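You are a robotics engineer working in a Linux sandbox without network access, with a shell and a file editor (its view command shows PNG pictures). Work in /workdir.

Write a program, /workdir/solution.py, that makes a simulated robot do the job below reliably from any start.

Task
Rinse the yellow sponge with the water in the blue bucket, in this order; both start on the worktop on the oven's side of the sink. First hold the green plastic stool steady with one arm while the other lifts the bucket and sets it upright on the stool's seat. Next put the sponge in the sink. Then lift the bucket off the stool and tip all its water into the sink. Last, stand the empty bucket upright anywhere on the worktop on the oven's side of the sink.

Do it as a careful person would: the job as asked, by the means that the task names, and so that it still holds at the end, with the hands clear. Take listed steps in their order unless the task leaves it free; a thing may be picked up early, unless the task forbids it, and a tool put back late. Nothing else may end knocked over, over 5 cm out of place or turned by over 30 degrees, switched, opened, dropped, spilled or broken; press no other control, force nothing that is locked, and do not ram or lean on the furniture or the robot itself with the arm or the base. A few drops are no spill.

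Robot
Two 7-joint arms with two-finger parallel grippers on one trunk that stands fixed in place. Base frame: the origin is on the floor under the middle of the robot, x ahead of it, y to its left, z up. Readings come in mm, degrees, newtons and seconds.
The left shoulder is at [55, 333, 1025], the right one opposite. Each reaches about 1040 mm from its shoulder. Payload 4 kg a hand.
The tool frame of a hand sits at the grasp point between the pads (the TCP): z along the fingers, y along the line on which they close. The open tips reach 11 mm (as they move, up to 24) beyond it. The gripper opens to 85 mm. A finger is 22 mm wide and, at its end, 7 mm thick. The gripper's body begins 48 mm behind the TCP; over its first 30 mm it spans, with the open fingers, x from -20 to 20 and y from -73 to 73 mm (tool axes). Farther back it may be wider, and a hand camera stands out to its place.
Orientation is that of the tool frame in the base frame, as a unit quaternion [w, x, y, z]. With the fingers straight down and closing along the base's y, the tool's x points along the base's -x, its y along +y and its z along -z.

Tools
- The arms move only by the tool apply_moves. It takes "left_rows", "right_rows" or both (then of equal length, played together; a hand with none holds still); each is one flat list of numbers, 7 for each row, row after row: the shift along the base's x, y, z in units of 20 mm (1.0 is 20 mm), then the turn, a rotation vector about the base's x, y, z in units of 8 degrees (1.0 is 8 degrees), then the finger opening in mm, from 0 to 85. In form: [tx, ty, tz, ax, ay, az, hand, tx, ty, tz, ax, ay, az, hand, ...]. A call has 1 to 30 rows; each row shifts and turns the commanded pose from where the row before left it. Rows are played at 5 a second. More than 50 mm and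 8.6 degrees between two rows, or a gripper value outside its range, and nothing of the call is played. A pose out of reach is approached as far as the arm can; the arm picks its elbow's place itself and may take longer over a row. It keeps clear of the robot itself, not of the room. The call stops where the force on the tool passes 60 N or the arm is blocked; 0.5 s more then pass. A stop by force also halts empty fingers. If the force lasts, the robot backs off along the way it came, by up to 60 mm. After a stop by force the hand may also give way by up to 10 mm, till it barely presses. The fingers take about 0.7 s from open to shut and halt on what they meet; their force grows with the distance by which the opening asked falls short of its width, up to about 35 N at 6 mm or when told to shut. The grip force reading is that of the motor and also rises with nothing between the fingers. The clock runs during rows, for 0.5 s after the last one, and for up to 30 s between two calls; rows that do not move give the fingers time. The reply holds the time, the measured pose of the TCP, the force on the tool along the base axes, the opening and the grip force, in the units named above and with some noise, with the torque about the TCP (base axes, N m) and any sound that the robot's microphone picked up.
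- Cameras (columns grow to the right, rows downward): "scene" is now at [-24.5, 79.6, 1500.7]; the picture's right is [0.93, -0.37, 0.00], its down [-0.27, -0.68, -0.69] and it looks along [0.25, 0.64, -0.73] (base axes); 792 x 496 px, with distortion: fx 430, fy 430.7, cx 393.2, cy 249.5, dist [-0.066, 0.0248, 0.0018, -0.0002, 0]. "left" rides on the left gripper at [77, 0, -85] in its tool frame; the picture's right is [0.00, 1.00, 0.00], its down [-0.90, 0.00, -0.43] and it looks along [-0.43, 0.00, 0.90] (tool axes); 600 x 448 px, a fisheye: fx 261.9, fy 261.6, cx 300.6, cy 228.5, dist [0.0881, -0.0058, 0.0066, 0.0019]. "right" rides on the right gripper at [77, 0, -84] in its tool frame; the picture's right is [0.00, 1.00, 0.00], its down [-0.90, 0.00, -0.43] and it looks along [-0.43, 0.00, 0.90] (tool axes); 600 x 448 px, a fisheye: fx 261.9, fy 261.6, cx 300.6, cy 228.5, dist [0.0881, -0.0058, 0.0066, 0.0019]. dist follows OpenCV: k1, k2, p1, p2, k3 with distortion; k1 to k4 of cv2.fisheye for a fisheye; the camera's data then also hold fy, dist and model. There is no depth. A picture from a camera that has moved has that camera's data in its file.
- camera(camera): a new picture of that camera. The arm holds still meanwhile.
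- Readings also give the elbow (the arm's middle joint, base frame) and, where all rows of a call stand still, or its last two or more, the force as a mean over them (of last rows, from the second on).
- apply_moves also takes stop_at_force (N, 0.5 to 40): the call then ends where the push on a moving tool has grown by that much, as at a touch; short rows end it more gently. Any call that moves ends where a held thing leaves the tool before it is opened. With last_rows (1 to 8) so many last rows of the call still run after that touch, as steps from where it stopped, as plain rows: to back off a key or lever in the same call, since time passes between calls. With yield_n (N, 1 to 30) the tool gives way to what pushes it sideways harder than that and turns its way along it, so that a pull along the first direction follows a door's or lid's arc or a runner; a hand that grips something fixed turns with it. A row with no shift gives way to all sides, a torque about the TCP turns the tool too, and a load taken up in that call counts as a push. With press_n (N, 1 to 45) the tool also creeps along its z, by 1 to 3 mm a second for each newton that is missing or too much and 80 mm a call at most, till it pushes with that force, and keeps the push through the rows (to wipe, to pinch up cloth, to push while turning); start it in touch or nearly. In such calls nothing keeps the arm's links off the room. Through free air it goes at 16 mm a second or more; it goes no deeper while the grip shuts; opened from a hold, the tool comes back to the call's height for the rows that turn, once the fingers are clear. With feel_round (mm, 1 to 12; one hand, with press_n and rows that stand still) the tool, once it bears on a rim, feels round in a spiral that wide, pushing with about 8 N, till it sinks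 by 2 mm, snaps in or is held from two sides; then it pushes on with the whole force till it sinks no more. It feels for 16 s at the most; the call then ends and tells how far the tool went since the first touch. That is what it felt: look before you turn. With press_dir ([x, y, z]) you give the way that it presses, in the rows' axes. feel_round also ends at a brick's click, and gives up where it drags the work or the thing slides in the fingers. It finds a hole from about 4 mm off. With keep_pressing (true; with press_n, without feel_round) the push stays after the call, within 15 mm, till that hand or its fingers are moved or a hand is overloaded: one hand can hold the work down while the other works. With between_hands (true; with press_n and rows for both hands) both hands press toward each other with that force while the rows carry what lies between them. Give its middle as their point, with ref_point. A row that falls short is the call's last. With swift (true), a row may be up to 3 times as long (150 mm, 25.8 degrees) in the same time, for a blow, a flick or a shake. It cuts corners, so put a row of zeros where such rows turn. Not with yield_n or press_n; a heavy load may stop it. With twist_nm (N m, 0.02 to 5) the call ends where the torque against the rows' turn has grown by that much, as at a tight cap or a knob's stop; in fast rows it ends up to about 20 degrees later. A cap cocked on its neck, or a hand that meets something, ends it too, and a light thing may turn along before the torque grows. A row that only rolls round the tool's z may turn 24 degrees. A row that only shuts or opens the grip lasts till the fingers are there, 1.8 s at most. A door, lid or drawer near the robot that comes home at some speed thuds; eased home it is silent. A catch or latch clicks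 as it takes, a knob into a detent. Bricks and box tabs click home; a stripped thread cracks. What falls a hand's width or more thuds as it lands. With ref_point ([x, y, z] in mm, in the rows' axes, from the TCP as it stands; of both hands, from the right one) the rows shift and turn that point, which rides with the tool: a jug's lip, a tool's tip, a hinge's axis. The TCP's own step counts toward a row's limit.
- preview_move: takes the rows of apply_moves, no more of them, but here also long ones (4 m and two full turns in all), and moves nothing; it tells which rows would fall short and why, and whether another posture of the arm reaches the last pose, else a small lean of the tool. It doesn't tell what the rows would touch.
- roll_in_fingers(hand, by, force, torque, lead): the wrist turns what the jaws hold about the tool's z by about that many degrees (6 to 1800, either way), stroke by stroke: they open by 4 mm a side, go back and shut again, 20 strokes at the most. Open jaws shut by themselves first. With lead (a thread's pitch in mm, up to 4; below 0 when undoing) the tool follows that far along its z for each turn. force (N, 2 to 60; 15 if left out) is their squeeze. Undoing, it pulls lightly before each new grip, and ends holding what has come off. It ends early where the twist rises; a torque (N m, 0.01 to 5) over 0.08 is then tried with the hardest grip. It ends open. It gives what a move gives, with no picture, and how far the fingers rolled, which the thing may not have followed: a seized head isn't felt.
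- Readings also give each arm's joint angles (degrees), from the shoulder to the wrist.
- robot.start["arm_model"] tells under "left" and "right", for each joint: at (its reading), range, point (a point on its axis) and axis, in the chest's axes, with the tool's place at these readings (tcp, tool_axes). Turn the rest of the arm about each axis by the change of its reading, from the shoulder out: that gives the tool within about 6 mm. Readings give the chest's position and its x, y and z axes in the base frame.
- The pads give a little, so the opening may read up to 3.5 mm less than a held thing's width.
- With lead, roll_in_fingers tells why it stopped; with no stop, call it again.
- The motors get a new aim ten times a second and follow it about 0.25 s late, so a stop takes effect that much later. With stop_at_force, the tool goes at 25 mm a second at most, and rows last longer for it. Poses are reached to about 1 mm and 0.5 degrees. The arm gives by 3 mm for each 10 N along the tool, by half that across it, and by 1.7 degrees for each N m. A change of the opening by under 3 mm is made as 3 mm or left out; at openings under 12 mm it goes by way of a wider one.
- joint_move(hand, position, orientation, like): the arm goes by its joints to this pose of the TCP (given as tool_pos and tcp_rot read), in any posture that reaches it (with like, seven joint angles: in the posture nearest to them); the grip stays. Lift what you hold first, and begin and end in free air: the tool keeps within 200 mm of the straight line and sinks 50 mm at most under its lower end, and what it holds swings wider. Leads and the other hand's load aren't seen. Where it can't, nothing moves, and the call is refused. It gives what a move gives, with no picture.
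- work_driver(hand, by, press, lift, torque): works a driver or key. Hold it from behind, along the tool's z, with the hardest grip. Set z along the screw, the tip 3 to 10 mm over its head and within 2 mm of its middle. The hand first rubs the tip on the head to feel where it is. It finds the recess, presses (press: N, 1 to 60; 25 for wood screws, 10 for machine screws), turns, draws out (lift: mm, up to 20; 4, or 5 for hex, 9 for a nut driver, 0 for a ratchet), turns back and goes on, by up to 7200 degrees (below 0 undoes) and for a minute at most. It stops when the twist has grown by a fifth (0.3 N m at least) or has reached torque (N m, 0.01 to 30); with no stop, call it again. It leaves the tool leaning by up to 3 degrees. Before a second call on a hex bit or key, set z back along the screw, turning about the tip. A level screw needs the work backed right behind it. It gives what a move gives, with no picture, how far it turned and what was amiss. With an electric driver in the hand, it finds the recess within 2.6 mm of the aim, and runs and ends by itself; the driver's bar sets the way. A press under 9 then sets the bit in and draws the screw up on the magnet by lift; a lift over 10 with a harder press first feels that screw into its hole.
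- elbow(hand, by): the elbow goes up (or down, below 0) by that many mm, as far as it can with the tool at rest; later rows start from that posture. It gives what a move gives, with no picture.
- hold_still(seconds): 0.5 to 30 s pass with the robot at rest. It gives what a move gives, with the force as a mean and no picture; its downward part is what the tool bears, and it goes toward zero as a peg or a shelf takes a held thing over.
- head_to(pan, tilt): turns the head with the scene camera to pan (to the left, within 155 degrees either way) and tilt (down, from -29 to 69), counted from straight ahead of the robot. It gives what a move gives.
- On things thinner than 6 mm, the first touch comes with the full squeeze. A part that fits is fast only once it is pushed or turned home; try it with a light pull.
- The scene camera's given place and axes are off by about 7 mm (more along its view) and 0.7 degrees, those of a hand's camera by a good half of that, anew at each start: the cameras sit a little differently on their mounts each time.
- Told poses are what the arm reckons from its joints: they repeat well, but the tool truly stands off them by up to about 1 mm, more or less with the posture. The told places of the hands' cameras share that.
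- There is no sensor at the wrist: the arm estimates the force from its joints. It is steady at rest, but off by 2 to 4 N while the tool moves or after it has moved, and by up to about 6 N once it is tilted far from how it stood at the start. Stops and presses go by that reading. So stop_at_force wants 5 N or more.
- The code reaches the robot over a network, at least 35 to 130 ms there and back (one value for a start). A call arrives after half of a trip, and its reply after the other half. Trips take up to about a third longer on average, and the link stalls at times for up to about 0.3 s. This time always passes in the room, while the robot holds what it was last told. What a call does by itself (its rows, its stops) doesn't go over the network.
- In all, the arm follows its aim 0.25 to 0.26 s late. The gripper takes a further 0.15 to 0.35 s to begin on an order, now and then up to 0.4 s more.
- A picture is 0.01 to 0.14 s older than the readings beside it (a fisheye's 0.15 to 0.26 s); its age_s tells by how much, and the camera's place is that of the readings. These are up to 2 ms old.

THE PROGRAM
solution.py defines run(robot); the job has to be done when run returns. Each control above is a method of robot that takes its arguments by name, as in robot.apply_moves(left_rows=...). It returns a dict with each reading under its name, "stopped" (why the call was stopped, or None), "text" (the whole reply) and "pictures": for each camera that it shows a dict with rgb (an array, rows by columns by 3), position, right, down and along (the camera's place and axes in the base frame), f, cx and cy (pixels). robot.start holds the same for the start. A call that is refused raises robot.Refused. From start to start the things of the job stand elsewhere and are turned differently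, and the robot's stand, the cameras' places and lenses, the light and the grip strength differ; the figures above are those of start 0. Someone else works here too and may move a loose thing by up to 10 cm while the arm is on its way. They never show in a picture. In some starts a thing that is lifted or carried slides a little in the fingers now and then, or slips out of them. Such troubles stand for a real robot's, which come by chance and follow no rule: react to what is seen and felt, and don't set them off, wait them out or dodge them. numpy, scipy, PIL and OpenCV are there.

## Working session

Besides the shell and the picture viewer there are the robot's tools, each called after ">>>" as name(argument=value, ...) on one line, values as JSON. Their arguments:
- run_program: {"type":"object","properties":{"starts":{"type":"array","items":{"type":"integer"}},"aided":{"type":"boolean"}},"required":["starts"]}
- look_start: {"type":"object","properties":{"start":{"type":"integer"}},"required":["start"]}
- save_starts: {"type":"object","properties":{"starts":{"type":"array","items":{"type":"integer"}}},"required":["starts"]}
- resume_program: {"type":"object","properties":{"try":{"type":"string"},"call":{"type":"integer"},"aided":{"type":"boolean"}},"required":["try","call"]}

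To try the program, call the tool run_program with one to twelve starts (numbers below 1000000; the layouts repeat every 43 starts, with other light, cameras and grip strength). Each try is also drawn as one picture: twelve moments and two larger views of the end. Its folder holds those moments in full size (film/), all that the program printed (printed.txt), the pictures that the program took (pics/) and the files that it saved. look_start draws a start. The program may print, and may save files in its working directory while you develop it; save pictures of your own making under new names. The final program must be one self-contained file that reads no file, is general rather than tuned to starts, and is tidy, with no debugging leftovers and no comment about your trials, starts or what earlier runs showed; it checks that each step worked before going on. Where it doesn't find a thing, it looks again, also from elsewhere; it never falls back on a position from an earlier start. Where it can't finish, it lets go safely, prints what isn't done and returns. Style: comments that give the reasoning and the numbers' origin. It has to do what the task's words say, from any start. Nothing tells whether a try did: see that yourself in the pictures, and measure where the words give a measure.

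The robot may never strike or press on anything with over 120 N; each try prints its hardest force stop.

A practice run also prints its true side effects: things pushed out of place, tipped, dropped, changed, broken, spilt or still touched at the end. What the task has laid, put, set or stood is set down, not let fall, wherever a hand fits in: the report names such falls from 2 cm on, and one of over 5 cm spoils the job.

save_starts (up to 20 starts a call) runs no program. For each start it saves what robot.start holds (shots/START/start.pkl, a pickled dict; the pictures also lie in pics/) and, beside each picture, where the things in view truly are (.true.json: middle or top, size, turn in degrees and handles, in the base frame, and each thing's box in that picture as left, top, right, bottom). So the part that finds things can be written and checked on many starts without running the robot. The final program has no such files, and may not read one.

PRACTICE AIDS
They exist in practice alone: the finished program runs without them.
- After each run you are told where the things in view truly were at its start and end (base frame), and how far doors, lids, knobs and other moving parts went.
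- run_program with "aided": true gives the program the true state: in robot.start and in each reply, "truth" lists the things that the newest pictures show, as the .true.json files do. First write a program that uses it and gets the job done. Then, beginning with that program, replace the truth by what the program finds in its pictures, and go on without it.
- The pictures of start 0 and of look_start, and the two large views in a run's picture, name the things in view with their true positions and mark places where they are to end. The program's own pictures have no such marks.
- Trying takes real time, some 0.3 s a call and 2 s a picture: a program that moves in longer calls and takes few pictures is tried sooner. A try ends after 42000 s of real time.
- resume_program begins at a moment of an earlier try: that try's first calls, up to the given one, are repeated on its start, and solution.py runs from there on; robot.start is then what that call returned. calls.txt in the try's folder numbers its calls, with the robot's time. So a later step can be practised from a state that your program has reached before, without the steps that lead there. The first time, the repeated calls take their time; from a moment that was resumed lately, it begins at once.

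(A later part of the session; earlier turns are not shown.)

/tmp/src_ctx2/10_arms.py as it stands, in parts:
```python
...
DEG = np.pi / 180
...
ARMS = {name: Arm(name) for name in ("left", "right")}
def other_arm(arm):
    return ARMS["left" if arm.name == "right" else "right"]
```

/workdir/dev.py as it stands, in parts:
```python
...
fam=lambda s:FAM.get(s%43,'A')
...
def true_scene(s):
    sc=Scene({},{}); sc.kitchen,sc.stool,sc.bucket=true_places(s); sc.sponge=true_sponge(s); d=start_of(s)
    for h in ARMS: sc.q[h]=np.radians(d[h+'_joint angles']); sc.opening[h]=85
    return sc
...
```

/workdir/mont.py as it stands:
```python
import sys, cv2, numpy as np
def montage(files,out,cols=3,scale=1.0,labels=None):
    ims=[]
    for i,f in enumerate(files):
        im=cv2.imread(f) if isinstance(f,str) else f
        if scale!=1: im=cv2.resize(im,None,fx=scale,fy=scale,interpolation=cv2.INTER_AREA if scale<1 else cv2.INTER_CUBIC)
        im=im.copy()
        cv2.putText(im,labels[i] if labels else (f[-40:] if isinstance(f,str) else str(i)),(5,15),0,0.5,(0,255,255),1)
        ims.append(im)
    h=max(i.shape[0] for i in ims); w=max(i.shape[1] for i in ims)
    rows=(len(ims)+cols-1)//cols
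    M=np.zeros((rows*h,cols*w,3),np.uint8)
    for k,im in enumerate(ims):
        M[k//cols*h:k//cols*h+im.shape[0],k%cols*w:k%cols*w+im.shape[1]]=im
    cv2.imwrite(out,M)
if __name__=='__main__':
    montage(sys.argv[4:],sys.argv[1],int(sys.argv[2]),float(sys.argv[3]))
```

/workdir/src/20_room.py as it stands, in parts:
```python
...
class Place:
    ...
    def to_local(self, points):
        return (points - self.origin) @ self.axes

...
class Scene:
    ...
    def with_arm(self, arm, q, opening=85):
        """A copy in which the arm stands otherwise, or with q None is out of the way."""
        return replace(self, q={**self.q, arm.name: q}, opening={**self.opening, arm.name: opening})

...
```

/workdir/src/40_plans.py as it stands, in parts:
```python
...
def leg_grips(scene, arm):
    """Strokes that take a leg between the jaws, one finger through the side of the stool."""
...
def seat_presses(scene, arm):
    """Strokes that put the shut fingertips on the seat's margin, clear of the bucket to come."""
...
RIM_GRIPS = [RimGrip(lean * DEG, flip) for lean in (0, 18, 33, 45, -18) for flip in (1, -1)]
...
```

```bash
cd /workdir && cat src/50_body.py src/60_sight.py
```

```text
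# ----------------------------------------------------------------------------
# Moving the robot.
# ----------------------------------------------------------------------------
class Hitch(Exception):
    """A step did not work."""


class Body:
    """The robot's controls in terms of poses and postures; keeps the scene's arms up to date."""
    GUARD = 14      # N: well over the 6 N by which the force estimate may stray

    def __init__(self, robot):
        self.robot, self.readings = robot, {}
        self.scene = Scene({}, {name: 85 for name in ARMS})
        self._note(robot.start)

    def _note(self, reply):
        self.readings.update(reply)
        for name in ARMS:
            self.scene.q[name] = np.array(self.readings[name + "_joint angles"]) * DEG
        return reply

    def call(self, control, **arguments):
        return self._note(getattr(self.robot, control)(**arguments))

    def pose(self, arm):
        w, x, y, z = self.readings[arm.name + "_tcp_rot"]
        return np.array(self.readings[arm.name + "_tool_pos"]), Rotation.from_quat([x, y, z, w]).as_matrix()

    def width(self, arm):
        return self.readings[arm.name + "_width"]

    def force(self, arm, seconds=0.6):
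        return np.array(self.call("hold_still", seconds=seconds)[arm.name + "_ft_force"])

    def rows(self, arm, rows, **options):
        flat = [float(value) for row in rows for value in (*row, self.scene.opening[arm.name])]
        return self.call("apply_moves", **{arm.name + "_rows": flat}, **options)

    def grip(self, arm, opening):
        """Open or shut the jaws; gives the width at which they come to rest."""
        self.scene.opening[arm.name] = opening
        self.rows(arm, np.zeros((3, 6)))
        return self.width(arm)

    def glide(self, arm, positions, axes, pace=1.0, **options):
        """Straight lines through tool poses, at pace times 75 mm or 15 degrees a second.

        Tells whether the tool got to the last one.
        """
        p, R = self.pose(arm)
        rows = []
        for next_p, next_R in zip(positions, axes):
            step = np.r_[(next_p - p) / 20, Rotation.from_matrix(next_R @ R.T).as_rotvec() / (8 * DEG)]
            count = int(max(length(step[:3]) / 0.75, length(step[3:]) / 0.375) / pace) + 1
            rows += [step / count] * count
            p, R = next_p, next_R
        for first in range(0, len(rows), 30):
            if self.rows(arm, rows[first:first + 30], **options)["stopped"]:
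                return False
        now_p, now_R = self.pose(arm)
        return length(now_p - p) < 15 and Rotation.from_matrix(now_R @ R.T).magnitude() < 6 * DEG

    def follow(self, arm, path):
        """Go through postures by the joints; tells whether the arm kept to them."""
        for start, goal in zip(path, path[1:]):
            for q in self._legs(arm, start, goal):
                if not self._joint_move(arm, q):
                    print('OFF PATH', (self.scene.q[arm.name] / DEG).round(), (q / DEG).round())
                    return False
        return True

    def _legs(self, arm, start, goal):
        """Cut a way where joint_move would leave it: that allows 200 mm of bulge and 50 of sag."""
        way = arm.pose(np.linspace(start, goal, 15))[0]
        bulge = length(way - np.linspace(way[0], way[-1], 15)).max()
        if bulge < 140 and way[:, 2].min() > min(way[0, 2], way[-1, 2]) - 30:
            return [goal]
        middle = (start + goal) / 2
        return self._legs(arm, start, middle) + self._legs(arm, middle, goal)

    def _joint_move(self, arm, q):
        if sweep(self.scene.q[arm.name], q) < 5:
            return True
        p, R = arm.pose(q)
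        try:
            reply = self.call("joint_move", hand=arm.name, position=p.tolist(), like=(q / DEG).tolist(),
                              orientation=np.roll(Rotation.from_matrix(R).as_quat(), 1).tolist())
            if reply["stopped"]:
                print('STOPPED', reply["stopped"])
                return False
        except self.robot.Refused as e:
            print('REFUSED', e, (self.scene.q[arm.name] / DEG).round(), (q / DEG).round())
            if not self.glide(arm, *arm.pose(np.linspace(self.scene.q[arm.name], q, 8)[1:])):
                return False
        elbows = arm.links(np.array([self.scene.q[arm.name], q]))[3]
        return length(elbows[0] - elbows[1]) < 30 and sweep(self.scene.q[arm.name], q) < 400

    def travel(self, mover, goal):
        """Find a route to the posture and take it, anew if the arm strays; tells whether it arrived."""
        for _ in range(3):
            path = find_route(mover, self.scene.q[mover.arm.name], goal, needs=(35, 20, 8))
            if path is None:
                print('NO ROUTE')
                return False
            if self.follow(mover.arm, path):
                return True
        return False

    def travel_empty(self, arm, goal):
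        return self.travel(Mover(self.scene, arm, self.scene.opening[arm.name]), goal)

    def face(self, point):
        """Turn the head to a point; its camera sits about 1500 mm up, on the mast."""
        x, y, z = point - np.array([-50, 0, 1500])
        pan, tilt = np.arctan2(y, x) / DEG, np.arctan2(-z, np.hypot(x, y)) / DEG
        self.call("head_to", pan=float(np.clip(pan, -150, 150)), tilt=float(np.clip(tilt, -25, 68)))


# ----------------------------------------------------------------------------
# Seeing.
# ----------------------------------------------------------------------------
def colour_cast(rgb):
    """The colour of grey things in a picture. Walls, floor, worktop and arms are grey and fill most of it."""
    logs = np.log(rgb[::4, ::4].reshape(-1, 3) + 1.0)
    logs = logs[(logs.min(1) > np.log(50)) & (logs.max(1) < np.log(245))]
    tints = logs - logs.mean(1, keepdims=True)
    cast = np.median(tints, 0)
    for _ in range(3):
        gaps = length(tints - cast)
        cast = tints[gaps <= np.percentile(gaps, 40)].mean(0)
    return np.exp(cast)


class View:
    """A picture with its camera's geometry, its colours freed of the cast."""

    def __init__(self, picture, cast, robot_spheres):
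        self.position = np.array(picture["position"], float)
        self.axes = np.array([picture["right"], picture["down"], picture["along"]], float)
        self.focal = np.array([picture["f"], picture["fy"]], float)
        self.centre = np.array([picture["cx"], picture["cy"]], float)
        self.size = np.array(picture["rgb"].shape[1::-1])
        # Both lenses as a table from the angle off the axis to the radius in the picture; the
        # head camera's tangential distortion, about a pixel, is left out.
        k, self.on_hand = picture["dist"], picture["model"] == "fisheye"
        if self.on_hand:
            self.angles = t = np.linspace(0, 75 * DEG, 300)
            self.radii = t * (1 + k[0] * t ** 2 + k[1] * t ** 4 + k[2] * t ** 6 + k[3] * t ** 8)
        else:
            self.angles = np.linspace(0, 52 * DEG, 300)
            t = np.tan(self.angles)
            self.radii = t * (1 + k[0] * t ** 2 + k[1] * t ** 4 + k[4] * t ** 6)
        # The 6 added keeps the grain of dark pixels from passing for colour.
        smooth = cv2.GaussianBlur(np.float32(picture["rgb"] / cast), (0, 0), 0.8)
        red, green, blue = np.moveaxis(np.log(smooth + 6), -1, 0)
        self.light = (red + green + blue) / 3
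        self.blueness, self.greenness = blue - (red + green) / 2, green - red
        self.usable = ~self._covered(robot_spheres)

    def _covered(self, spheres):
        """The pixels that show the robot itself, or the black corners of a fisheye."""
        rays = self.rays(np.moveaxis(np.mgrid[1:self.size[1]:4, 1:self.size[0]:4][::-1], 0, -1))
        to_centres = spheres[:, :3] - self.position
        ratio = (spheres[:, 3] + 6) / length(to_centres)
        apart = ratio < 0.9     # leaves out the spheres round the camera itself
        covered = (rays @ unit(to_centres[apart]).T > np.sqrt(1 - ratio[apart] ** 2)).any(-1)
        covered |= rays @ self.axes[2] < np.cos(64 * DEG)
        return cv2.resize(np.uint8(covered), tuple(self.size), interpolation=cv2.INTER_NEAREST) > 0

    def project(self, points):
        """Pixels of points; those outside the lens's field land far off the picture."""
        c = (points - self.position) @ self.axes.T
        off_axis = np.arctan2(length(c[..., :2]), c[..., 2])
        radius = np.interp(off_axis, self.angles, self.radii, right=20)
        return unit(c[..., :2]) * radius[..., None] * self.focal + self.centre

    def rays(self, pixels):
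        xy = (pixels - self.centre) / self.focal
        off_axis = np.interp(length(xy), self.radii, self.angles)[..., None]
        return np.concatenate([unit(xy) * np.sin(off_axis), np.cos(off_axis)], -1) @ self.axes

    def sample(self, image, points):
        """The image's values at points of the room; NaN where they are hidden or out of the picture."""
        pixels = self.project(points)
        where = [pixels[..., 1], pixels[..., 0]]
        shown = ndimage.map_coordinates(self.usable, where, order=0)
        return np.where(shown, ndimage.map_coordinates(image, where, order=1), np.nan)

    def on_plane(self, pixels, z):
        rays = self.rays(pixels)
        return self.position + rays * ((z - self.position[2]) / np.minimum(rays[..., 2:], -1e-3))

    def blue(self):
        """The bucket reads 0.3 to 1.2 here, everything grey about 0."""
        return self.blueness - 0.28

    def leafy(self, least):
        """Green or yellow: the stool reads 0.2 to 0.5, the sponge 0.35 and more, the beige doors 0."""
        return 2.5 * self.greenness - self.blueness - 4 * np.maximum(self.blueness, 0) - least


# --- Fitting a shape to the outline of a patch of colour -------------------------
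class Shape:
    """A thing as upright, tapered blocks.

    Rows of (bottom, top, half length, half width and corner radius at the bottom, flare per mm up,
    rounding of the edges).
    """

    def __init__(self, *rows):
        self.low, self.high, self.half_x, self.half_y, self.corner, self.flare, self.rounding = np.float32(rows).T
        self.height, self.size = float(self.high.max()), float(self.half_x.max())

    def gaps(self, origins, rays, reach):
        """The signed distance from each block to its own point on each ray. All in the thing's frame."""
        x, y, z = (origins[..., k, None] + reach * rays[..., k, None] for k in range(3))
        x, y = np.abs(x) - self.half_x + self.corner, np.abs(y) - self.half_y + self.corner
        out = np.hypot(np.maximum(x, 0), np.maximum(y, 0)) + np.minimum(np.maximum(x, y), 0)
        out += self.rounding - self.corner - self.flare * (z - self.low)
        up = np.maximum(self.low - z, z - self.high) + self.rounding
        return np.hypot(np.maximum(out, 0), np.maximum(up, 0)) + np.minimum(np.maximum(out, up), 0) - self.rounding

    def closest(self, origins, rays, halvings=8):
        """How far along the rays they come closest to each block, or are deepest in it; by bisection."""
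        origins, rays = np.float32(origins), np.float32(rays)
        step = np.hypot(1.5 * self.size, self.height / 2).item()
        reach = np.sum((np.float32(self.height / 2 * UP) - origins) * rays, -1, keepdims=True)
        for _ in range(halvings):
            step /= 2
            reach = np.maximum(reach + step * np.sign(self.gaps(origins, rays, reach - 1)
                                                      - self.gaps(origins, rays, reach + 1)), 1)
        return reach


BUCKET_SHAPE = Shape((0, 255, 100, 100, 100, 0.125, 6), (248, BUCKET_HEIGHT, 141, 141, 141, 0, 2))
STOOL_SHAPE = Shape((0, 418, 178, 178, 14, -0.092, 3), (412, SEAT_Z, 143, 143, 20, 0, 10))
SPONGE_SHAPE = Shape((0, 32, 47.5, 32.5, 9, 0, 2))


class Outline:
    """Rays through the edge of some patches in a picture, each with a second ray a pixel further out."""

    def __init__(self, view, patches, most=700):
        inside = np.uint8(patches)
        field = cv2.GaussianBlur(np.float32(inside), (0, 0), 2)
        rows, columns = np.nonzero(inside > cv2.erode(inside, cv2.getStructuringElement(cv2.MORPH_CROSS, (3, 3))))
        pixels = np.c_[columns, rows].astype(float)
        outward = -unit(np.stack([g[rows, columns] for g in np.gradient(field)[::-1]], -1))
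        # An edge against the picture's border or the black gripper is no edge of the thing.
        beyond = np.round(pixels + 4 * outward).astype(int)
        real = ((beyond >= 0) & (beyond < view.size)).all(1)
        real[real] = view.light[beyond[real, 1], beyond[real, 0]] > np.log(26)
        self.view, self.stride = view, int(real.sum()) // most + 1
        self.rays = view.rays(np.stack([pixels, pixels + outward])[:, real][:, ::self.stride])

    def misses(self, shape, base, axes, every=1, reach=None):
        """For stacks of poses: by how much the rays miss the shape, whether their edge faces as
        its own would, and how far away that is."""
        origins = np.float32(apply(inverse(axes), self.view.position - base)[..., None, :])
        on, outside = (np.float32(rays[::every] @ axes) for rays in self.rays)
        if reach is None:
            reach = shape.closest(origins, on, 8 if every == 1 else 6)
        miss = shape.gaps(origins, on, reach).min(-1)
        slope = (shape.gaps(origins, outside, reach).min(-1) - miss) * self.view.focal[0] / reach[..., 0]
        return miss, slope > 0.3, reach


Fit = namedtuple("Fit", "place seen stray firmness view")


def fit_outline(outline, shape, z, guesses, turnable, expected):
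    """The place (x, y, heading) at which the shape, standing at height z, has the outline's edge as its own.

    Edges where something hides the thing lie inside it and drop out as outliers; those outside
    keep some pull. The fit tells how much edge it saw (mm), which share strayed outside, and how
    much edge fixes its worst-known direction.
    """
    def misses(x, **options):
        return outline.misses(shape, vec(x[..., 0], x[..., 1], z), rot_z(x[..., 2]), **options)

    spread, scores = 0.25 * shape.size, []
    for part in np.array_split(guesses, len(guesses) // 100 + 1):
        miss, facing, _ = misses(part, every=len(outline.rays[0]) // 120 + 1)
        scores.append((np.maximum(1 - (miss / spread) ** 2, 0) * facing - 0.5 * (miss > spread)).sum(1))
    # Where the outline leaves a choice, the thing most likely has not moved.
    scores = np.concatenate(scores) - (0.03 * length(guesses[:, :2] - expected.origin[:2]) if expected else 0)
    free = 3 if turnable else 2
    steps = np.diag([1, 1, 1 / shape.size])[:free]      # each moves the edge by about a millimetre
    fits = []
    for x in guesses[np.argsort(-scores)[:3]]:
        for slack in np.geomspace(spread, 2.5 + 0.015 * shape.size, 12):
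            miss, facing, reach = misses(x)
            change = (misses(x + steps, reach=reach)[0] - miss).T
            pixel = np.maximum(reach[:, 0], 50) / outline.view.focal[0]
            error = miss / (slack + 1.5 * pixel)
            weight = facing * np.where(error > 0, 1 / (1 + error ** 2), np.maximum(1 - error ** 2, 0) ** 2)
            pull = weight * (np.median(pixel) / pixel) ** 2     # near edges suffer least from the camera's errors
            x = x - np.linalg.solve(change.T @ (pull[:, None] * change) + 0.03 * np.eye(free),
                                    change.T @ (pull * miss)) @ steps
        edge = weight * (error < 1) * pixel * outline.stride
        fits.append(Fit(Place(*x), edge.sum(), np.mean((error > 2) & (miss < shape.size)),
                        np.linalg.eigvalsh(change.T @ (edge[:, None] * change))[0], outline.view))
    return max(fits, key=lambda fit: fit.seen * (1 - fit.stray))


def find_standing(view, kind, z, allowed, expected=None):
    """Fit a kind of thing, standing at height z, to the patches of its colour; None if nothing fits.

    It is sought where allowed(points) holds, and within 120 mm of the expected place.
    """
    shape = kind.shape
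    mask = cv2.morphologyEx(np.uint8(kind.colour(view) > 0), cv2.MORPH_OPEN, np.ones((3, 3), np.uint8))
    _, labels, stats, middles = cv2.connectedComponentsWithStats(mask)
    points, pixels = view.on_plane(middles, z + 0.8 * shape.height), stats[:, cv2.CC_STAT_AREA]
    areas = pixels * (length(points - view.position) / view.focal[0]) ** 2
    sizeable = (areas > 0.03 * shape.size ** 2) & (pixels > 25) & (np.arange(len(pixels)) > 0)
    good, guesses = sizeable & allowed(points), [np.empty((0, 3))]
    if good.any():
        x, y, _ = points[np.argmax(areas * good)]
        around = np.linspace(-1.3, 1.3, 11) * shape.size
        guesses.append(lattice(x + around, y + around, np.arange(0, kind.period + 0.01, 17 * DEG)))
    if expected:
        origin, rays = expected.to_local(view.position) - z * UP, view.rays(middles) @ expected.axes
        good |= sizeable & (shape.gaps(origin, rays, shape.closest(origin, rays)).min(-1) < 120)
        around = np.linspace(-0.8, 0.8, 9) * shape.size
        guesses.append(lattice(expected.origin[0] + around, expected.origin[1] + around, [expected.yaw]))
    outline = Outline(view, ndimage.binary_fill_holes(good[labels])) if good.any() else None
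    if outline is None or len(outline.rays[0]) < 20:
        return None
    fit = fit_outline(outline, shape, z, np.concatenate(guesses), kind.period > 0, expected)
    return fit if allowed(fit.place.origin[None])[0] else None


def within(place, low, high):
    """A test for points in a rectangle of a Place's frame."""
    return lambda points: np.all((place.to_local(points)[:, :2] > low) & (place.to_local(points)[:, :2] < high), 1)


# How to know each thing. period: the turn after which it looks the same. sure_edge: the mm of its
# outline that make a sighting sure, enough to take in a corner or a good part of the rim.
Kind = namedtuple("Kind", "shape colour period sure_edge")
KINDS = {"bucket": Kind(BUCKET_SHAPE, View.blue, 0, 200),
         "stool": Kind(STOOL_SHAPE, lambda view: view.leafy(0.11), np.pi / 2, 450),
         "sponge": Kind(SPONGE_SHAPE, lambda view: view.leafy(0.22), np.pi, 150)}


# --- Which way the bucket is turned ----------------------------------------------
HEADINGS = np.arange(72) * 5 * DEG


def spout_evidence(view, base):
    """For each heading of the bail: how well the rim's outline fits a spout on the opposite side.

    The spout stands out by 11 mm and fades within 25 degrees either way; the lugs may show at right angles.
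    """
    rays = Outline(view, ndimage.binary_fill_holes(view.blue() > 0), most=4000).rays[0]
    offsets = view.position + rays * (base[2] + BUCKET_HEIGHT - view.position[2]) / rays[:, 2:] - base
    bulge = length(offsets[:, :2]) - RIM_RADIUS
    # Only where the rim itself is the outline, not the wall under it or something in front.
    wall, rim = BUCKET_SHAPE.gaps(view.position - base, rays, BUCKET_SHAPE.closest(view.position - base, rays)).T
    on_rim = (bulge > -8) & (bulge < 22) & (rim < wall)
    bins = np.round(np.arctan2(offsets[on_rim, 1], offsets[on_rim, 0]) / HEADINGS[1]).astype(int) % len(HEADINGS)
    seen = np.unique(bins)
    if len(seen) < 20:
        return np.zeros(len(HEADINGS))
    bulge, angle = np.array([np.median(bulge[on_rim][bins == k]) for k in seen]), HEADINGS[seen]
    from_bail = np.abs(wrap(angle - HEADINGS[:, None])) / DEG
    rest = bulge - np.interp(from_bail, [155, 180], [0, 11])
    # What is left is the camera's error: the rim a little larger, off centre or oval.
    smooth = np.stack([angle * 0 + 1, np.cos(angle), np.sin(angle), 0.3 * np.cos(2 * angle), 0.3 * np.sin(2 * angle)], 1)
    weight = np.ones_like(rest)
    for _ in range(5):
        normal = np.einsum("hb,bi,bj->hij", weight, smooth, smooth) + 0.3 * np.eye(5)
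        error = rest - np.linalg.solve(normal, ((weight * rest) @ smooth)[..., None])[..., 0] @ smooth.T
        weight = 1 / (1 + (error / 3) ** 2)
    return np.where((np.abs(from_bail - 90) < 12) & (error > 0), 1, weight).sum(1)


def likeliest_heading(evidence):
    """The heading with the most evidence, and its lead over any more than 35 degrees from it."""
    evidence = ndimage.gaussian_filter1d(evidence, 1, mode="wrap")
    best = HEADINGS[evidence.argmax()]
    return best, evidence.max() - evidence[np.abs(wrap(HEADINGS - best)) > 35 * DEG].max()


# --- The kitchen -----------------------------------------------------------------
def edge_points(*edges):
    """For edges in the worktop's plane (start, end, way to the lighter side): a point and that way every 20 mm."""
    rows = []
    for start, end, lighter in edges:
        points = np.linspace(start, end, int(length(np.subtract(end, start)) / 20) + 1)
        rows.append(np.stack([vec(*points.T, WORKTOP_Z), np.broadcast_to([*lighter, 0], (len(points), 3))], 1))
    return np.concatenate(rows)


# The worktop is lighter than the sink's steel flange, and that is lighter than the bowl.
SINK_EDGES = edge_points(
    ((-250, -225), (250, -225), (0, -1)), ((-274, -200), (-274, 260), (-1, 0)), ((274, -200), (274, 260), (1, 0)),
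    ((-190, -187), (190, -187), (0, -1)), ((-230, -150), (-230, 150), (-1, 0)), ((230, -150), (230, 150), (1, 0)),
    ((-190, 179), (190, 179), (0, 1)))
# It is also lighter than the wall, the gap to the oven and the doors under its front edge.
KITCHEN_EDGES = np.concatenate([SINK_EDGES, edge_points(
    ((-660, 298), (-290, 298), (0, -1)), ((-963, -300), (-963, 20), (1, 0)), ((-940, -319), (900, -319), (0, 1)))])


def grey_light(view):
    """The picture's lightness without the blue bucket, whose outline would pass for an edge."""
    return np.where(cv2.dilate(view.blue(), np.ones((7, 7), np.uint8)) > 0, np.nan, view.light)


def mean_of_seen(layers):
    """The mean over pictures, leaving out those that do not show a point; 0 if none does."""
    return np.nansum(layers, 0) / np.maximum(np.isfinite(layers).sum(0), 1)


def refine_kitchen(views, kitchen):
    """The kitchen's place where its edges are sharpest, their contrast there, and that of the sink's alone."""
    lights = [grey_light(view) for view in views]

    def contrasts(x, reach):
        place = Place(x[0], x[1], x[2] / 500)
        offsets = reach * np.array([[0.5, 1], [-0.5, -1]])[..., None, None]
        sides = place.to_base(KITCHEN_EDGES[:, 0] + offsets * KITCHEN_EDGES[:, 1])
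        steps = [np.subtract(*view.sample(light, sides)) for view, light in zip(views, lights)]
        return mean_of_seen(np.tanh(np.array(steps) / 0.25)).mean(0)      # clipped, so that no one edge rules

    x = np.r_[kitchen.origin[:2], kitchen.yaw * 500]
    for reach in (18, 7):
        x = minimize(lambda x: -contrasts(x, reach).mean(), x, method="Nelder-Mead", options={
            "initial_simplex": x + np.r_[np.zeros((1, 3)), np.eye(3) * reach], "xatol": 0.5, "fatol": 1}).x
    found = contrasts(x, 12)
    return Place(x[0], x[1], x[2] / 500), found.mean(), found[:len(SINK_EDGES)].mean()


def find_kitchen(views):
    """Slide the kitchen's edges over a floor plan of the pictures at worktop height, at every heading."""
    cell, half = 10, 190
    plan = vec(*np.meshgrid(*[np.arange(-half, half + 1) * cell] * 2), WORKTOP_Z)
    layers = [view.sample(cv2.GaussianBlur(grey_light(view), (0, 0), 1.2), plan) for view in views]
    slopes = mean_of_seen(np.tanh(np.array([np.gradient(layer)[::-1] for layer in layers]) / 0.08))
    slopes = np.float32([cv2.GaussianBlur(slope, (0, 0), 1.2) for slope in slopes])
    # The robot stands before the worktop, with the sink within its reach.
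    robot = lattice(np.arange(-1100, 700, 15), np.arange(-1050, -440, 15))
    points, lighter = np.moveaxis(KITCHEN_EDGES[::2, :, :2], 1, 0)
    candidates = []
    for yaw in np.arange(0, 360, 3) * DEG:
        axes = rot_z(yaw)[:2, :2]
        origins = -robot @ axes.T
        cells = np.round((origins[:, None] + points @ axes.T) / cell).astype(int)
        columns, rows = np.moveaxis(np.clip(cells + half, 0, 2 * half), -1, 0)
        score = (slopes[:, rows, columns] * (lighter @ axes.T).T[:, None]).sum((0, 2))
        candidates.append((score.max(), Place(*origins[score.argmax()], yaw)))
    best = sorted(candidates, key=lambda c: -c[0])[:4]
    return max((refine_kitchen(views, place) for _, place in best), key=lambda found: found[1])
```

```bash
cd /workdir && cat aided.py dev.py t2.py
```

```text
class Job:
    def __init__(self, robot):
        self.body = Body(robot)
        self.scene = self.body.scene
        self.truth = {}
        self.see(None)

    def see(self, camera):
        if camera: self.body.call("camera", camera=camera)
        for t in self.body.readings.get("truth") or []: self.truth[t["name"]] = t
        T = self.truth; sc = self.scene
        if "sink bowl inside" in T: sc.kitchen = Place(*T["sink bowl inside"]["top"][:2], T["sink bowl inside"]["yaw"] * DEG)
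        if "plastic stool" in T: sc.stool = Place(*T["plastic stool"]["centre"][:2], T["plastic stool"]["yaw"] * DEG)
        if "bucket" in T: sc.bucket = Place(*T["bucket"]["centre"][:2], (T["bucket"]["yaw"] - 90) * DEG)
        if "sponge" in T:
            c = np.array(T["sponge"]["corners"])[:, :2]; e = max([c[1] - c[0], c[2] - c[1]], key=lambda v: v @ v)
            sc.sponge = Place(*T["sponge"]["centre"][:2], np.arctan2(e[1], e[0]))

    def log(self, tag, arm=None):
        r = self.body.readings; T = {t["name"]: t for t in r.get("truth") or []}
        s = "%6.1f %s" % (r["clock"], tag)
        if arm: s += " F %s T %s w %.1f q %s" % (r[arm.name + "_ft_force"], r[arm.name + "_torque"], r[arm.name + "_width"], (self.scene.q[arm.name] / DEG).round().astype(int).tolist())
        if "bucket" in T: s += " | b %s yaw %s tilt %s" % (T["bucket"]["centre"], T["bucket"]["yaw"], T["bucket"]["tilt"])
        if "plastic stool" in T: s += " st %s %s" % (T["plastic stool"]["centre"][:2], T["plastic stool"]["yaw"])
        if "sponge" in T: s += " sp %s" % T["sponge"]["centre"]
        print(s, r.get("stopped") or "", *[l for l in r["text"].split("\n") if "reach" in l or "sound" in l or "hear" in l])

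    def inhand(self, arm, grip):
        T = {t["name"]: t for t in self.body.readings.get("truth") or []}
        if "bucket" not in T: return "?"
        p, R = self.body.pose(arm); b = T["bucket"]
        def res(x):
            B = R @ (rot_y(x[0] * DEG) @ turn(0, x[1] * DEG) @ rot_z(x[3] * DEG) @ grip.axes).T
            c = p + B @ (np.array([0, 0, 132.5]) - grip.POINT - x[2] * UP)
            return np.r_[c - b["centre"], 2 * (np.arccos(B[2, 2]) / DEG - b["tilt"]), 0.3 * x[3]]
        r = least_squares(res, np.zeros(4))
        return "sag %.0f twist %.0f slide %.0f yaw %.0f (res %.0f) w %.1f Fz %.1f" % (-r.x[0], r.x[1], r.x[2], r.x[3], length(r.fun), self.body.width(arm), self.body.readings[arm.name + "_ft_force"][2])

    def look(self, arm, target, distances, lowest, ahead=None):
        for q in viewpoints(self.scene, arm, target, distances, lowest, ahead=ahead)[:3]:
            if self.body.travel_empty(arm, q):
                self.see(arm.name); return
        print('no view')

    def make_way(self, arm, reserved):
        scene = replace(self.scene, reserved=reserved)
        if Mover(scene, arm, 85).room(scene.q[arm.name]) > 45: return
        for q in resting_postures(scene, arm):
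            if self.body.travel_empty(arm, q): return

    def lift(self, chain):
        body, arm, s = self.body, chain.arm, chain.strokes[0]
        assert body.travel_empty(arm, s.q[0])
        body.grip(arm, 60); self.see(arm.name); self.log("over rim", arm)
        print(body.glide(arm, s.p[1:2], s.R[1:2], stop_at_force=body.GUARD))
        body.grip(arm, 0); self.see(arm.name); self.log("pinched", arm)
        print(body.glide(arm, s.p[2:], s.R[2:]), (s.q[-1] / DEG).round())
        body.force(arm); self.see(arm.name); self.log("lifted", arm)

    def land(self, chain, z):
        body, arm, s = self.body, chain.arm, chain.strokes[-1]
        assert body.travel(chain.grip.carrier(self.scene, arm), s.q[-1])
        body.force(arm); self.see(arm.name); self.log("above", arm)
        for k in (3, 2, 1):
            ok = body.glide(arm, s.p[k:k + 1], s.R[k:k + 1], pace=0.6); body.force(arm); self.log("down %d %s" % (k, ok), arm)
        body.grip(arm, 60); self.log("open", arm)
        print(body.glide(arm, s.p[:1], s.R[:1]), chain.grip.standing(s.p[1], s.R[1]).origin, (s.q[0] / DEG).round())
        self.scene.bucket_z = z
        self.see(arm.name); self.log("left it", arm); body.grip(arm, 85)

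    def run(self):
        body, scene = self.body, self.scene
        pan = body.readings["head pan, tilt"][0]
        for d in (-45, 45, 0):
            body.call("head_to", pan=pan + d, tilt=52); self.see("scene")
        hold = stool_holds(scene)[0]; arm, s = hold.arm, hold.stroke; carrier = other_arm(arm)
        print("hold", arm.name, hold.pressing, s.room, hold.chain.score)
        self.look(carrier, scene.bucket.origin + 1175 * UP, (230, 380), 55 * DEG, hold.chain.strokes[0].q[0])
        self.make_way(carrier, Mover(scene, arm, 85).swept(s.q))
        self.look(arm, scene.stool.origin + SEAT_Z * UP, (330, 520), 35 * DEG, s.q[0])
        if hold.pressing: body.grip(arm, 0)
        assert body.travel_empty(arm, s.q[0])
        self.see(arm.name); self.log("before stool", arm)
        if hold.pressing:
            print(body.glide(arm, s.p[1:] + 3 * UP, s.R[1:], stop_at_force=8)); self.log("at stool", arm)
            body.rows(arm, np.zeros((12, 6)), press_n=12, press_dir=[0, 0, -1], keep_pressing=True)
        else:
            print(body.glide(arm, s.p[1:], s.R[1:], stop_at_force=body.GUARD)); self.see(arm.name); self.log("at stool", arm)
            body.grip(arm, 0)
        self.see(arm.name); self.log("holding", arm)
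        chain = next(c for c in [hold.chain] + stool_chains(scene, carrier) if carry_routes(scene, c))
        body.face(scene.stool.origin + 600 * UP); self.see("scene")
        self.lift(chain); self.land(chain, SEAT_Z); self.log("holder", arm); self.see("scene")
        if not hold.pressing: body.grip(arm, 85)
        print(body.glide(arm, s.p[:1], s.R[:1])); self.log("let go", arm); body.grip(arm, 85)

        pour = pour_chains(scene)[0]; aim = stream_point(pour.grip, pour.strokes[1])
        body.face(scene.kitchen.to_base([-400, 100, WORKTOP_Z])); self.see("scene")
        if scene.sponge is None: self.look(carrier, scene.kitchen.to_base([-480, 100, WORKTOP_Z]), (350, 550), 30 * DEG)
        for _ in range(3):
            chains = sponge_chains(scene, aim)
            if chains and chains[0].score > 5: break
            drag = sponge_drags(scene)[0]; arm, s = drag.arm, drag.stroke
            self.make_way(other_arm(arm), Mover(scene, arm, 85).swept(s.q))
            self.look(arm, scene.sponge.origin + 930 * UP, (200, 350), 30 * DEG, s.q[0])
            body.grip(arm, 0); assert body.travel_empty(arm, s.q[0]); self.see(arm.name); self.log("over sponge", arm)
            print(body.glide(arm, s.p[1:2] - 5 * UP, s.R[1:2], pace=0.4)); body.force(arm); self.log("pressing", arm)
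            print(body.glide(arm, s.p[2:3] - 5 * UP, s.R[2:3], pace=0.5)); self.log("dragged %s" % (s.p[2] - s.p[1]), arm)
            print(body.glide(arm, s.p[3:], s.R[3:])); body.grip(arm, 85); self.see(arm.name); self.log("after drag", arm)
        chain = chains[0]; arm = chain.arm; pick, landing = chain.strokes
        print("sponge", arm.name, chain.score, SPONGE_GRIPS.index(chain.grip))
        self.make_way(other_arm(arm), Mover(scene, arm, 85).swept(np.r_[pick.q, landing.q]))
        self.look(arm, scene.sponge.origin + 930 * UP, (200, 350), 30 * DEG, pick.q[0])
        assert body.travel_empty(arm, pick.q[0]); body.grip(arm, chain.grip.OPENING); self.see(arm.name); self.log("over sponge", arm)
        print(body.glide(arm, pick.p[1:2], pick.R[1:2], stop_at_force=body.GUARD))
        body.grip(arm, 45); self.log("gripped", arm); print(body.readings[arm.name + "_grasp_force"])
        print(body.glide(arm, pick.p[2:], pick.R[2:])); self.see(arm.name); self.log("lifted", arm)
        assert body.travel(chain.grip.carrier(scene, arm), landing.q[0]); self.see(arm.name); self.log("over sink", arm)
        print(body.glide(arm, landing.p[1:], landing.R[1:], stop_at_force=8)); self.log("in sink", arm)
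        body.grip(arm, chain.grip.OPENING)
        print(body.glide(arm, landing.p[1::-1], landing.R[1::-1])); self.see(arm.name); self.log("out", arm); body.grip(arm, 85)

        for chain in pour_chains(scene, scene.sponge.origin):
            arm = chain.arm; routes = carry_routes(scene.with_arm(other_arm(arm), None), chain)
            if routes: break
        print("pour", arm.name, chain.score, [s.room for s in chain.strokes], chain.grip.cost / 6 / DEG)
        mover = chain.grip.carrier(scene, arm)
        self.make_way(other_arm(arm), mover.swept(np.concatenate([s.q for s in chain.strokes] + routes)))
        self.look(arm, scene.bucket.origin + 715 * UP, (230, 380), 55 * DEG, chain.strokes[0].q[0])
        self.lift(chain); s = chain.strokes[1]
        body.face(scene.kitchen.origin + 950 * UP)
        assert body.travel(chain.grip.carrier(scene, arm), s.q[0]); body.force(arm); self.log("at sink", arm)
        for k in range(1, len(s.q)):
            ok = body.follow(arm, s.q[k - 1:k + 1]); self.log("tilt %d %s" % (POUR_TILTS[k] / DEG, ok), arm)
            body.force(arm, 2); self.see(arm.name); self.log("   later", arm)
            if k in (3, 4): self.see("scene")
        print(body.follow(arm, s.q[::-1])); body.force(arm); self.log("back", arm)
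        self.land(chain, WORKTOP_Z); self.see("scene")


def run(robot):
    Job(robot).run()
import glob,pickle,time,json
for f in sorted(glob.glob('/workdir/src/*.py')): exec(compile(open(f).read(),f,'exec'))
from geo import truth
np.set_printoptions(precision=0,suppress=True,linewidth=170)
def true_places(s):
    T=truth(s); s%=43
    if 'sink bowl inside' in T: k=T['sink bowl inside']; K=Place(*k['top'][:2],k['yaw']*DEG)
    else: K={7:Place(772,793,0),28:Place(893,-372,-np.pi/2)}[s]
    st=T['plastic stool']; b=T['bucket']
    return K,Place(*st['centre'][:2],st['yaw']*DEG),Place(*b['centre'][:2],(b['yaw']-90)*DEG)
FAM={s:'B' for s in (1,5,8,13,15,21,27,31,37)}|{s:'C' for s in (2,4,28,30,41)}|{29:'E'}|{s:'D' for s in (9,10,16,18,20,23,24,35,38,42)}
fam=lambda s:FAM.get(s%43,'A')
def true_sponge(s):
    t=truth(s).get('sponge')
    if not t: return None
    c=np.array(t['corners'])[:,:2]; e=[c[1]-c[0],c[2]-c[1]]; e=max(e,key=lambda v:v@v)
    return Place(*t['centre'][:2],np.arctan2(e[1],e[0]))
def start_of(s): return pickle.load(open(f'/workdir/shots/{s}/start.pkl','rb'))
def true_scene(s):
    sc=Scene({},{}); sc.kitchen,sc.stool,sc.bucket=true_places(s); sc.sponge=true_sponge(s); d=start_of(s)
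    for h in ARMS: sc.q[h]=np.radians(d[h+'_joint angles']); sc.opening[h]=85
    return sc
def why(m,q):
    c,r=m.spheres(q); p,R=m.arm.pose(q)
    out={'joint':(round(float(joint_room(q)*m.MM_PER_RADIAN)),int(np.minimum(q-Q_LOW,Q_HIGH-q).argmin())+1),'reach':(round(3*(735-float(length(p-HAND*R[:,2]-m.arm.shoulder)))),0)}
    for n,s in m.solids.items():
        g=s.distance(c)-r
        if n in m.near: g[HAND_PART]+=m.near[n]; g[FINGER_PART]=np.inf
        out[n]=(round(float(g.min())),int(g.argmin()))
    return 'room %d '%m.room(q)+' '.join('%s:%d@%d'%(k,*v) for k,v in sorted(out.items(),key=lambda kv:kv[1][0])[:3])
def load_pic(f):
    p=json.load(open(f[:-4]+'.json')); p['rgb']=cv2.imread(f)[:,:,::-1].copy(); return p
def run_view(f,spheres=None):
    p=load_pic(f); first=load_pic(f[:f.rindex('/')]+'/000'+f[f.rindex('_'):])
    return View(p,colour_cast(first['rgb']),np.array([[0,0,-5000.,1]]) if spheres is None else spheres)
def overlay(f,v,shape,base,B,col=(0,255,255),im=None):
    im=cv2.imread(f) if im is None else im
    px=np.moveaxis(np.mgrid[:v.size[1],:v.size[0]][::-1],0,-1).astype(float)
    o,r=apply(inverse(B),v.position-base),v.rays(px)@B; m=np.uint8(shape.gaps(o,r,shape.closest(o,r)).min(-1)<0)
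    im[(m>0)&(cv2.erode(m,np.ones((3,3),np.uint8))==0)]=col; return im
from dev import *
import sys
for s in map(int,sys.argv[1:]):
    sc=true_scene(s); t=time.time()
    H=stool_holds(sc)
    if not H: print(s,fam(s),'NO HOLD %.0fs'%(time.time()-t)); continue
    h=H[0]; c=h.chain; a,b=c.strokes; g=c.grip
    P=g.standing(b.p[1],b.R[1]); P=Place(*P.origin[:2],sc.bucket.yaw+P.yaw-g.standing(a.p[1],a.R[1]).yaw)
    print(s,fam(s),h.arm.name,'press' if h.pressing else 'leg','%d room %d | lean %d rooms %d %d sc %d %d off %d %.0fs'%(h.score,h.stroke.room,g.cost/6/DEG,a.room,b.room,a.score,b.score,P.gap(sc.stool),time.time()-t),end=' | '); t=time.time()
    sc.bucket,sc.bucket_z=P,SEAT_Z; aim=sc.kitchen.origin
    for c in pour_chains(sc)[:4]:
        r=carry_routes(sc.with_arm(other_arm(c.arm),None),c)
        if r: aim=stream_point(c.grip,c.strokes[1]); print(c.arm.name,'%d lean %d'%(c.score,c.grip.cost/6/DEG),[round(k.room) for k in c.strokes],[round(k.score) for k in c.strokes],'%.0fs'%(time.time()-t),sc.kitchen.to_local(aim)[:2],end=' | '); break
    else: print('NO POUR',end=' | ')
    if sc.sponge:
        t=time.time(); C=sponge_chains(sc,aim)
        if C: c=C[0]; print(c.arm.name,'sponge %d grip %d'%(c.score,SPONGE_GRIPS.index(c.grip)),[round(k.room) for k in c.strokes],'miss %d'%length((c.strokes[1].p[-1]-aim)[:2]),end=' ')
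        if not C or C[0].score<5:
            D=sponge_drags(sc); print('DRAG',D and (D[0].arm.name,round(D[0].stroke.room),round(D[0].score),sc.kitchen.to_local(D[0].stroke.p[2])[:2]),end=' ')
        print('%.0fs'%(time.time()-t),end='')
    print(flush=True)
```

```bash
cd /workdir && export OMP_NUM_THREADS=1 && (timeout 550 python3 t2.py 0 1 2 3 4 5 8 9 > /tmp/a.txt 2>&1 & timeout 550 python3 t2.py 13 15 27 28 29 30 31 41 > /tmp/b.txt 2>&1; wait; cat /tmp/a.txt /tmp/b.txt); cat t16.py t17.py t18.py | head -120
```

```text
0 A right leg 66 room 36 | lean 18 rooms 40 40 sc 39 38 off 0 3s | left 25 lean 33 [40, 40, 40] [38, 33, 40] 8s [-110.  -58.] | 
1 B right press 28 room 40 | lean 18 rooms 40 28 sc 39 9 off 63 19s | left 21 lean 36 [31, 37, 40] [30, 30, 37] 12s [-61. -56.] | DRAG ('left', 40, 52, array([-352.,  123.])) 1s
2 C left press 36 room 40 | lean 33 rooms 40 40 sc 37 29 off 37 20s | right 29 lean 18 [40, 40, 40] [39, 35, 39] 5s [-85. -88.] | right sponge 31 grip 3 [40, 40] miss 34 0s
3 A right leg 65 room 36 | lean 18 rooms 40 40 sc 39 38 off 0 2s | left 22 lean 18 [40, 40, 40] [39, 31, 39] 13s [-147.  -67.] | left sponge 36 grip 0 [40, 40] miss 18 0s
4 C left leg 43 room 32 | lean 33 rooms 40 7 sc 4 -7 off 54 27s | right 0 lean 33 [6, 40, 40] [1, 37, 39] 8s [-84. -92.] | DRAG ('right', 40, 47, array([-503.,  -32.])) 1s
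5 B NO HOLD 10s
8 B NO HOLD 8s
9 D right leg 66 room 32 | lean 18 rooms 40 40 sc 39 39 off 0 2s | left 26 lean 33 [40, 40, 40] [39, 33, 39] 10s [-146.  -68.] | left sponge 34 grip 1 [40, 40] miss 29 0s
13 B NO HOLD 7s
15 B right press 18 room 7 | lean 33 rooms 40 40 sc 39 34 off 18 15s | left 26 lean 33 [40, 40, 40] [39, 37, 39] 8s [ 54. -72.] | left sponge 17 grip 7 [40, 40] miss 4 1s
27 B right press 2 room 16 | lean 33 rooms 40 3 sc 3 -13 off 53 23s | left -22 lean 36 [11, 40, 40] [-24, 35, 39] 9s [-76. -72.] | left sponge 36 grip 1 [40, 40] miss 4 0s
28 C NO HOLD 2s
29 E NO HOLD 1s
30 C NO HOLD 3s
31 B right press 20 room 11 | lean 36 rooms 40 40 sc 39 31 off 31 18s | left 26 lean 33 [40, 40, 40] [39, 38, 40] 7s [ 57. -66.] | left sponge 31 grip 6 [40, 40] miss 22 1s
41 C left leg 37 room 20 | lean 18 rooms 40 6 sc 3 -5 off 41 27s | right -5 lean 36 [7, 40, 12] [6, 23, 10] 9s [-115. -109.] | right sponge 17 grip 6 [40, 40] miss 70 1s
from dev import *
from mont import montage
ims=[]; P='runs/012_start3/pics/'
for f,c,z in (('098_left',(583,266),450),('032_left',(208,747),910),('150_left',(232,866),910)):
    f=P+f+'.png'; v=run_view(f); fit=find_standing(v,KINDS['bucket'],z,lambda P:length(P[:,:2]-c)<300); print(fit.place.origin[:2]-c,np.round(fit[1:4],2).tolist())
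    im=overlay(f,v,BUCKET_SHAPE,np.r_[c,z],np.eye(3),(0,0,255)); ims.append(overlay(f,v,BUCKET_SHAPE,np.r_[fit.place.origin[:2],z],np.eye(3),im=im))
for f in ('012_right','016_right','019_right'):
    f=P+f+'.png'; v=run_view(f); c=(579,255); fit=find_standing(v,KINDS['stool'],0,lambda P:length(P[:,:2]-c)<1500,Place(640,200,0)); print(fit and (fit.place.origin[:2]-c,fit.place.yaw/DEG,np.round(fit[1:4],2).tolist()))
    im=overlay(f,v,STOOL_SHAPE,np.r_[c,0],rot_z(-9*DEG),(0,0,255)); ims.append(overlay(f,v,STOOL_SHAPE,np.r_[fit.place.origin[:2],0],rot_z(fit.place.yaw),im=im) if fit else im)
for f,c,z in (('071_left',(110,963),910),('075_left',(110,963),910),('088_left',(555,813),740)):
    f=P+f+'.png'; v=run_view(f); fit=find_standing(v,KINDS['sponge'],z,lambda P:length(P[:,:2]-c)<300); print(fit.place.origin[:2]-c,fit.place.yaw/DEG,np.round(fit[1:4],2).tolist())
    ims.append(overlay(f,v,SPONGE_SHAPE,np.r_[fit.place.origin[:2],z],rot_z(fit.place.yaw)))
montage(ims,'v/a.png',3,.9)
from dev import *
import sys
R=[]
for s in range(int(sys.argv[1]),45,2):
    d=start_of(s); sc=true_scene(s); K=sc.kitchen
    for n,p in d['pictures'].items():
        v=View(p,colour_cast(p['rgb']),sc.robot_spheres())
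        for k,z,al,per in (('bucket',910,within(K,(-850,-400),(-150,350)),0),('stool',0,lambda P:(length(P[:,:2])<1100)&(K.to_local(P)[:,1]<-250),np.pi/2),('sponge',910,within(K,(-780,-320),(-230,320)),np.pi)):
            f=find_standing(v,KINDS[k],z,al); T=getattr(sc,k)
            if f and T: R.append((k,s,n,f.place.gap(T),abs(wrap(f.place.yaw-T.yaw,per))/DEG if per else 0,*map(float,f[1:4])))
pickle.dump(R,open('/tmp/r%s.pkl'%sys.argv[1],'wb'))
import pickle,numpy as np
R=pickle.load(open('/tmp/r0.pkl','rb'))+pickle.load(open('/tmp/r1.pkl','rb'))
for k in ('bucket','stool','sponge'):
    r=[x for x in R if x[0]==k]; bad=[x for x in r if x[3]>(40 if x[2]=='scene' else 22) or x[4]>8]; good=[x for x in r if x not in bad]
    print(k,len(r),'good: seen',np.percentile([x[5] for x in good],[0,10,25,50]).round(),'firm',np.percentile([x[7] for x in good],[0,10,25,50]).round(),'stray',np.percentile([x[6] for x in good],[50,90,100]).round(2),'err hand',np.percentile([x[3] for x in good if x[2]!='scene'],[50,90]).round(),'scene',np.percentile([x[3] for x in good if x[2]=='scene'],[50,90]).round())
    for x in bad: print('   ',x[1],x[2],'err %.0f %.0f seen %.0f stray %.2f firm %.0f'%x[3:])
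```

```bash
cd /workdir && export OMP_NUM_THREADS=1 && cat > t19.py <<'E'
from dev import *
import sys
for s in map(int,sys.argv[1:]):
    sc=true_scene(s); K=sc.kitchen
    print(s,fam(s),'K',K.origin[:2],round(K.yaw/DEG),'robot in K',K.to_local(np.zeros(3))[:2],'stool',sc.stool.origin[:2],round(sc.stool.yaw/DEG),'inK',K.to_local(sc.stool.origin)[:2],'bucket',sc.bucket.origin[:2],K.to_local(sc.bucket.origin)[:2],round(sc.bucket.yaw/DEG))
    for arm in ARMS.values():
        alone=sc.with_arm(arm,None).with_arm(other_arm(arm),None)
        out=[]
        for fam_ in (bucket_lifts,seat_landings):
            best=[max([(round(k.score),round(k.room)) for w in (1,-1) for k in fam_(alone,arm,g,w)],default=None) for g in RIM_GRIPS]
            print('   ',arm.name,fam_.__name__,best)
        a2=replace(alone,bucket=None)
        print('   ',arm.name,'leg',[round(k.room) for k in leg_grips(alone,arm)[:2]],'press',[round(k.room) for k in seat_presses(alone,arm)[:2]])
E
(python3 t19.py 5 8 13 27 > /tmp/a.txt 2>&1 & python3 t19.py 28 29 30 4 41 > /tmp/b.txt 2>&1; wait; cat /tmp/a.txt /tmp/b.txt)
```

```text
5 B K [593. 228.] -90 robot in K [ 228. -593.] stool [125. 613.] 95 inK [-385. -468.] bucket [518. 696.] [-468.  -75.] -145
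    left bucket_lifts [None, None, (-47, 23), (-47, 24), (32, 40), (13, 40), (40, 40), (36, 40), (-49, 23), (-48, 24)]
    left seat_landings [(-25, 10), (4, 23), None, (-25, 7), None, None, None, None, None, None]
    left leg [36, 35] press [40, 40]
    right bucket_lifts [None, None, None, None, None, None, None, None, None, None]
    right seat_landings [None, None, None, None, None, None, None, None, None, None]
    right leg [] press []
8 B K [543. 278.] -90 robot in K [ 278. -543.] stool [ 34. 665.] -102 inK [-387. -509.] bucket [528. 772.] [-494.  -15.] -9
    left bucket_lifts [None, None, None, None, (5, 40), (40, 40), (5, 40), (40, 40), None, None]
    left seat_landings [(13, 32), (23, 37), (20, 39), (12, 32), (14, 26), (12, 19), (20, 34), (18, 29), (18, 30), (20, 40)]
    left leg [29, 29] press [40, 40]
    right bucket_lifts [None, None, None, None, None, None, None, None, None, None]
    right seat_landings [None, None, None, None, None, None, None, None, None, None]
    right leg [] press []
13 B K [593. 328.] -90 robot in K [ 328. -593.] stool [  5. 676.] 150 inK [-348. -588.] bucket [429. 812.] [-484. -164.] -229
    left bucket_lifts [None, None, None, None, (40, 40), (5, 40), (40, 40), (5, 40), None, None]
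    left seat_landings [(40, 40), (39, 40), (39, 40), (40, 40), (39, 40), (39, 40), (40, 40), (39, 40), (40, 40), (40, 40)]
    left leg [37, 36] press [40, 40]
    right bucket_lifts [None, None, None, None, None, None, None, None, None, None]
    right seat_landings [None, None, None, None, None, None, None, None, None, None]
    right leg [] press []
27 B K [593. 228.] -90 robot in K [ 228. -593.] stool [ 70. 570.] -132 inK [-342. -523.] bucket [515. 715.] [-487.  -78.] 80
    left bucket_lifts [None, None, (2, 4), (-32, 4), (40, 40), (5, 40), (40, 40), (5, 40), (-33, 4), (2, 4)]
    left seat_landings [(-9, 18), (-7, 15), None, (-9, 3), None, (-13, 2), None, (-16, 10), (-7, 17), None]
    left leg [36, 36] press [40, 40]
    right bucket_lifts [None, None, None, None, None, None, None, None, None, None]
    right seat_landings [None, None, None, None, None, None, None, None, None, None]
    right leg [] press [16, 16]
28 C K [ 893. -372.] -90 robot in K [-372. -893.] stool [ 316. -356.] -130 inK [ -16. -577.] bucket [739. 205.] [-577. -154.] 86
    left bucket_lifts [None, None, None, None, (31, 31), (-62, 31), (40, 40), (-27, 40), None, None]
    left seat_landings [None, None, None, None, None, None, None, None, None, None]
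    left leg [26, 26] press [40, 40]
    right bucket_lifts [None, None, None, None, None, None, None, None, None, None]
    right seat_landings [(30, 40), (30, 40), (29, 40), (25, 35), (25, 33), (22, 29), (7, 10), (8, 11), (30, 39), (31, 40)]
    right leg [36, 35] press [40, 40]
29 E K [ 128. -893.] 180 robot in K [ 128. -893.] stool [ 480. -177.] 141 inK [-352. -716.] bucket [ 741. -725.] [-613. -168.] -183
    left bucket_lifts [None, None, None, None, None, None, None, None, None, None]
    left seat_landings [(40, 40), (40, 40), (40, 40), (40, 40), (39, 40), (39, 40), (39, 40), (39, 40), (40, 40), (40, 40)]
    left leg [32, 31] press [40, 40]
    right bucket_lifts [None, None, None, None, None, None, None, None, None, None]
    right seat_landings [(40, 40), (40, 40), (40, 40), (40, 40), (40, 40), (40, 40), (40, 40), (40, 40), (40, 40), (40, 40)]
    right leg [22, 20] press [40, 40]
30 C K [ 743. -622.] -90 robot in K [-622. -743.] stool [ 228. -527.] 158 inK [ -95. -515.] bucket [ 658. -133.] [-489.  -85.] -231
    left bucket_lifts [None, None, None, None, None, None, (-9, 29), (-18, 40), None, None]
    left seat_landings [None, None, None, None, None, None, None, None, None, None]
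    left leg [12, 11] press [40, 40]
    right bucket_lifts [None, None, None, None, (40, 40), (5, 40), (40, 40), (5, 40), None, None]
    right seat_landings [(-19, 1), None, None, None, None, None, None, None, None, None]
    right leg [34, 34] press [40, 40]
4 C K [ 843. -622.] -90 robot in K [-622. -843.] stool [ 263. -449.] 65 inK [-173. -580.] bucket [ 713. -150.] [-472. -130.] -25
    left bucket_lifts [None, None, None, None, None, None, None, None, None, None]
    left seat_landings [None, None, None, None, None, None, None, None, None, None]
    left leg [31, 28] press [40, 40]
    right bucket_lifts [None, None, None, None, (5, 40), (39, 40), (5, 40), (40, 40), None, None]
    right seat_landings [(3, 22), (2, 22), (-5, 11), (-15, 6), (-12, 4), (-6, 10), None, None, (-7, 13), (0, 19)]
    right leg [36, 35] press [40, 40]
41 C K [ 793. -672.] -90 robot in K [-672. -793.] stool [ 277. -419.] -93 inK [-253. -516.] bucket [ 624. -254.] [-418. -169.] -32
    left bucket_lifts [None, None, None, None, None, None, None, None, None, None]
    left seat_landings [None, None, None, None, None, None, None, None, None, None]
    left leg [19, 18] press [40, 40]
    right bucket_lifts [None, None, (5, 40), (39, 40), (5, 40), (40, 40), (5, 40), (40, 40), (38, 40), (3, 40)]
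    right seat_landings [(-2, 15), (-1, 15), (-10, 3), (-9, 7), None, None, None, None, (-10, 3), (-9, 2)]
    right leg [34, 33] press [40, 40]
```

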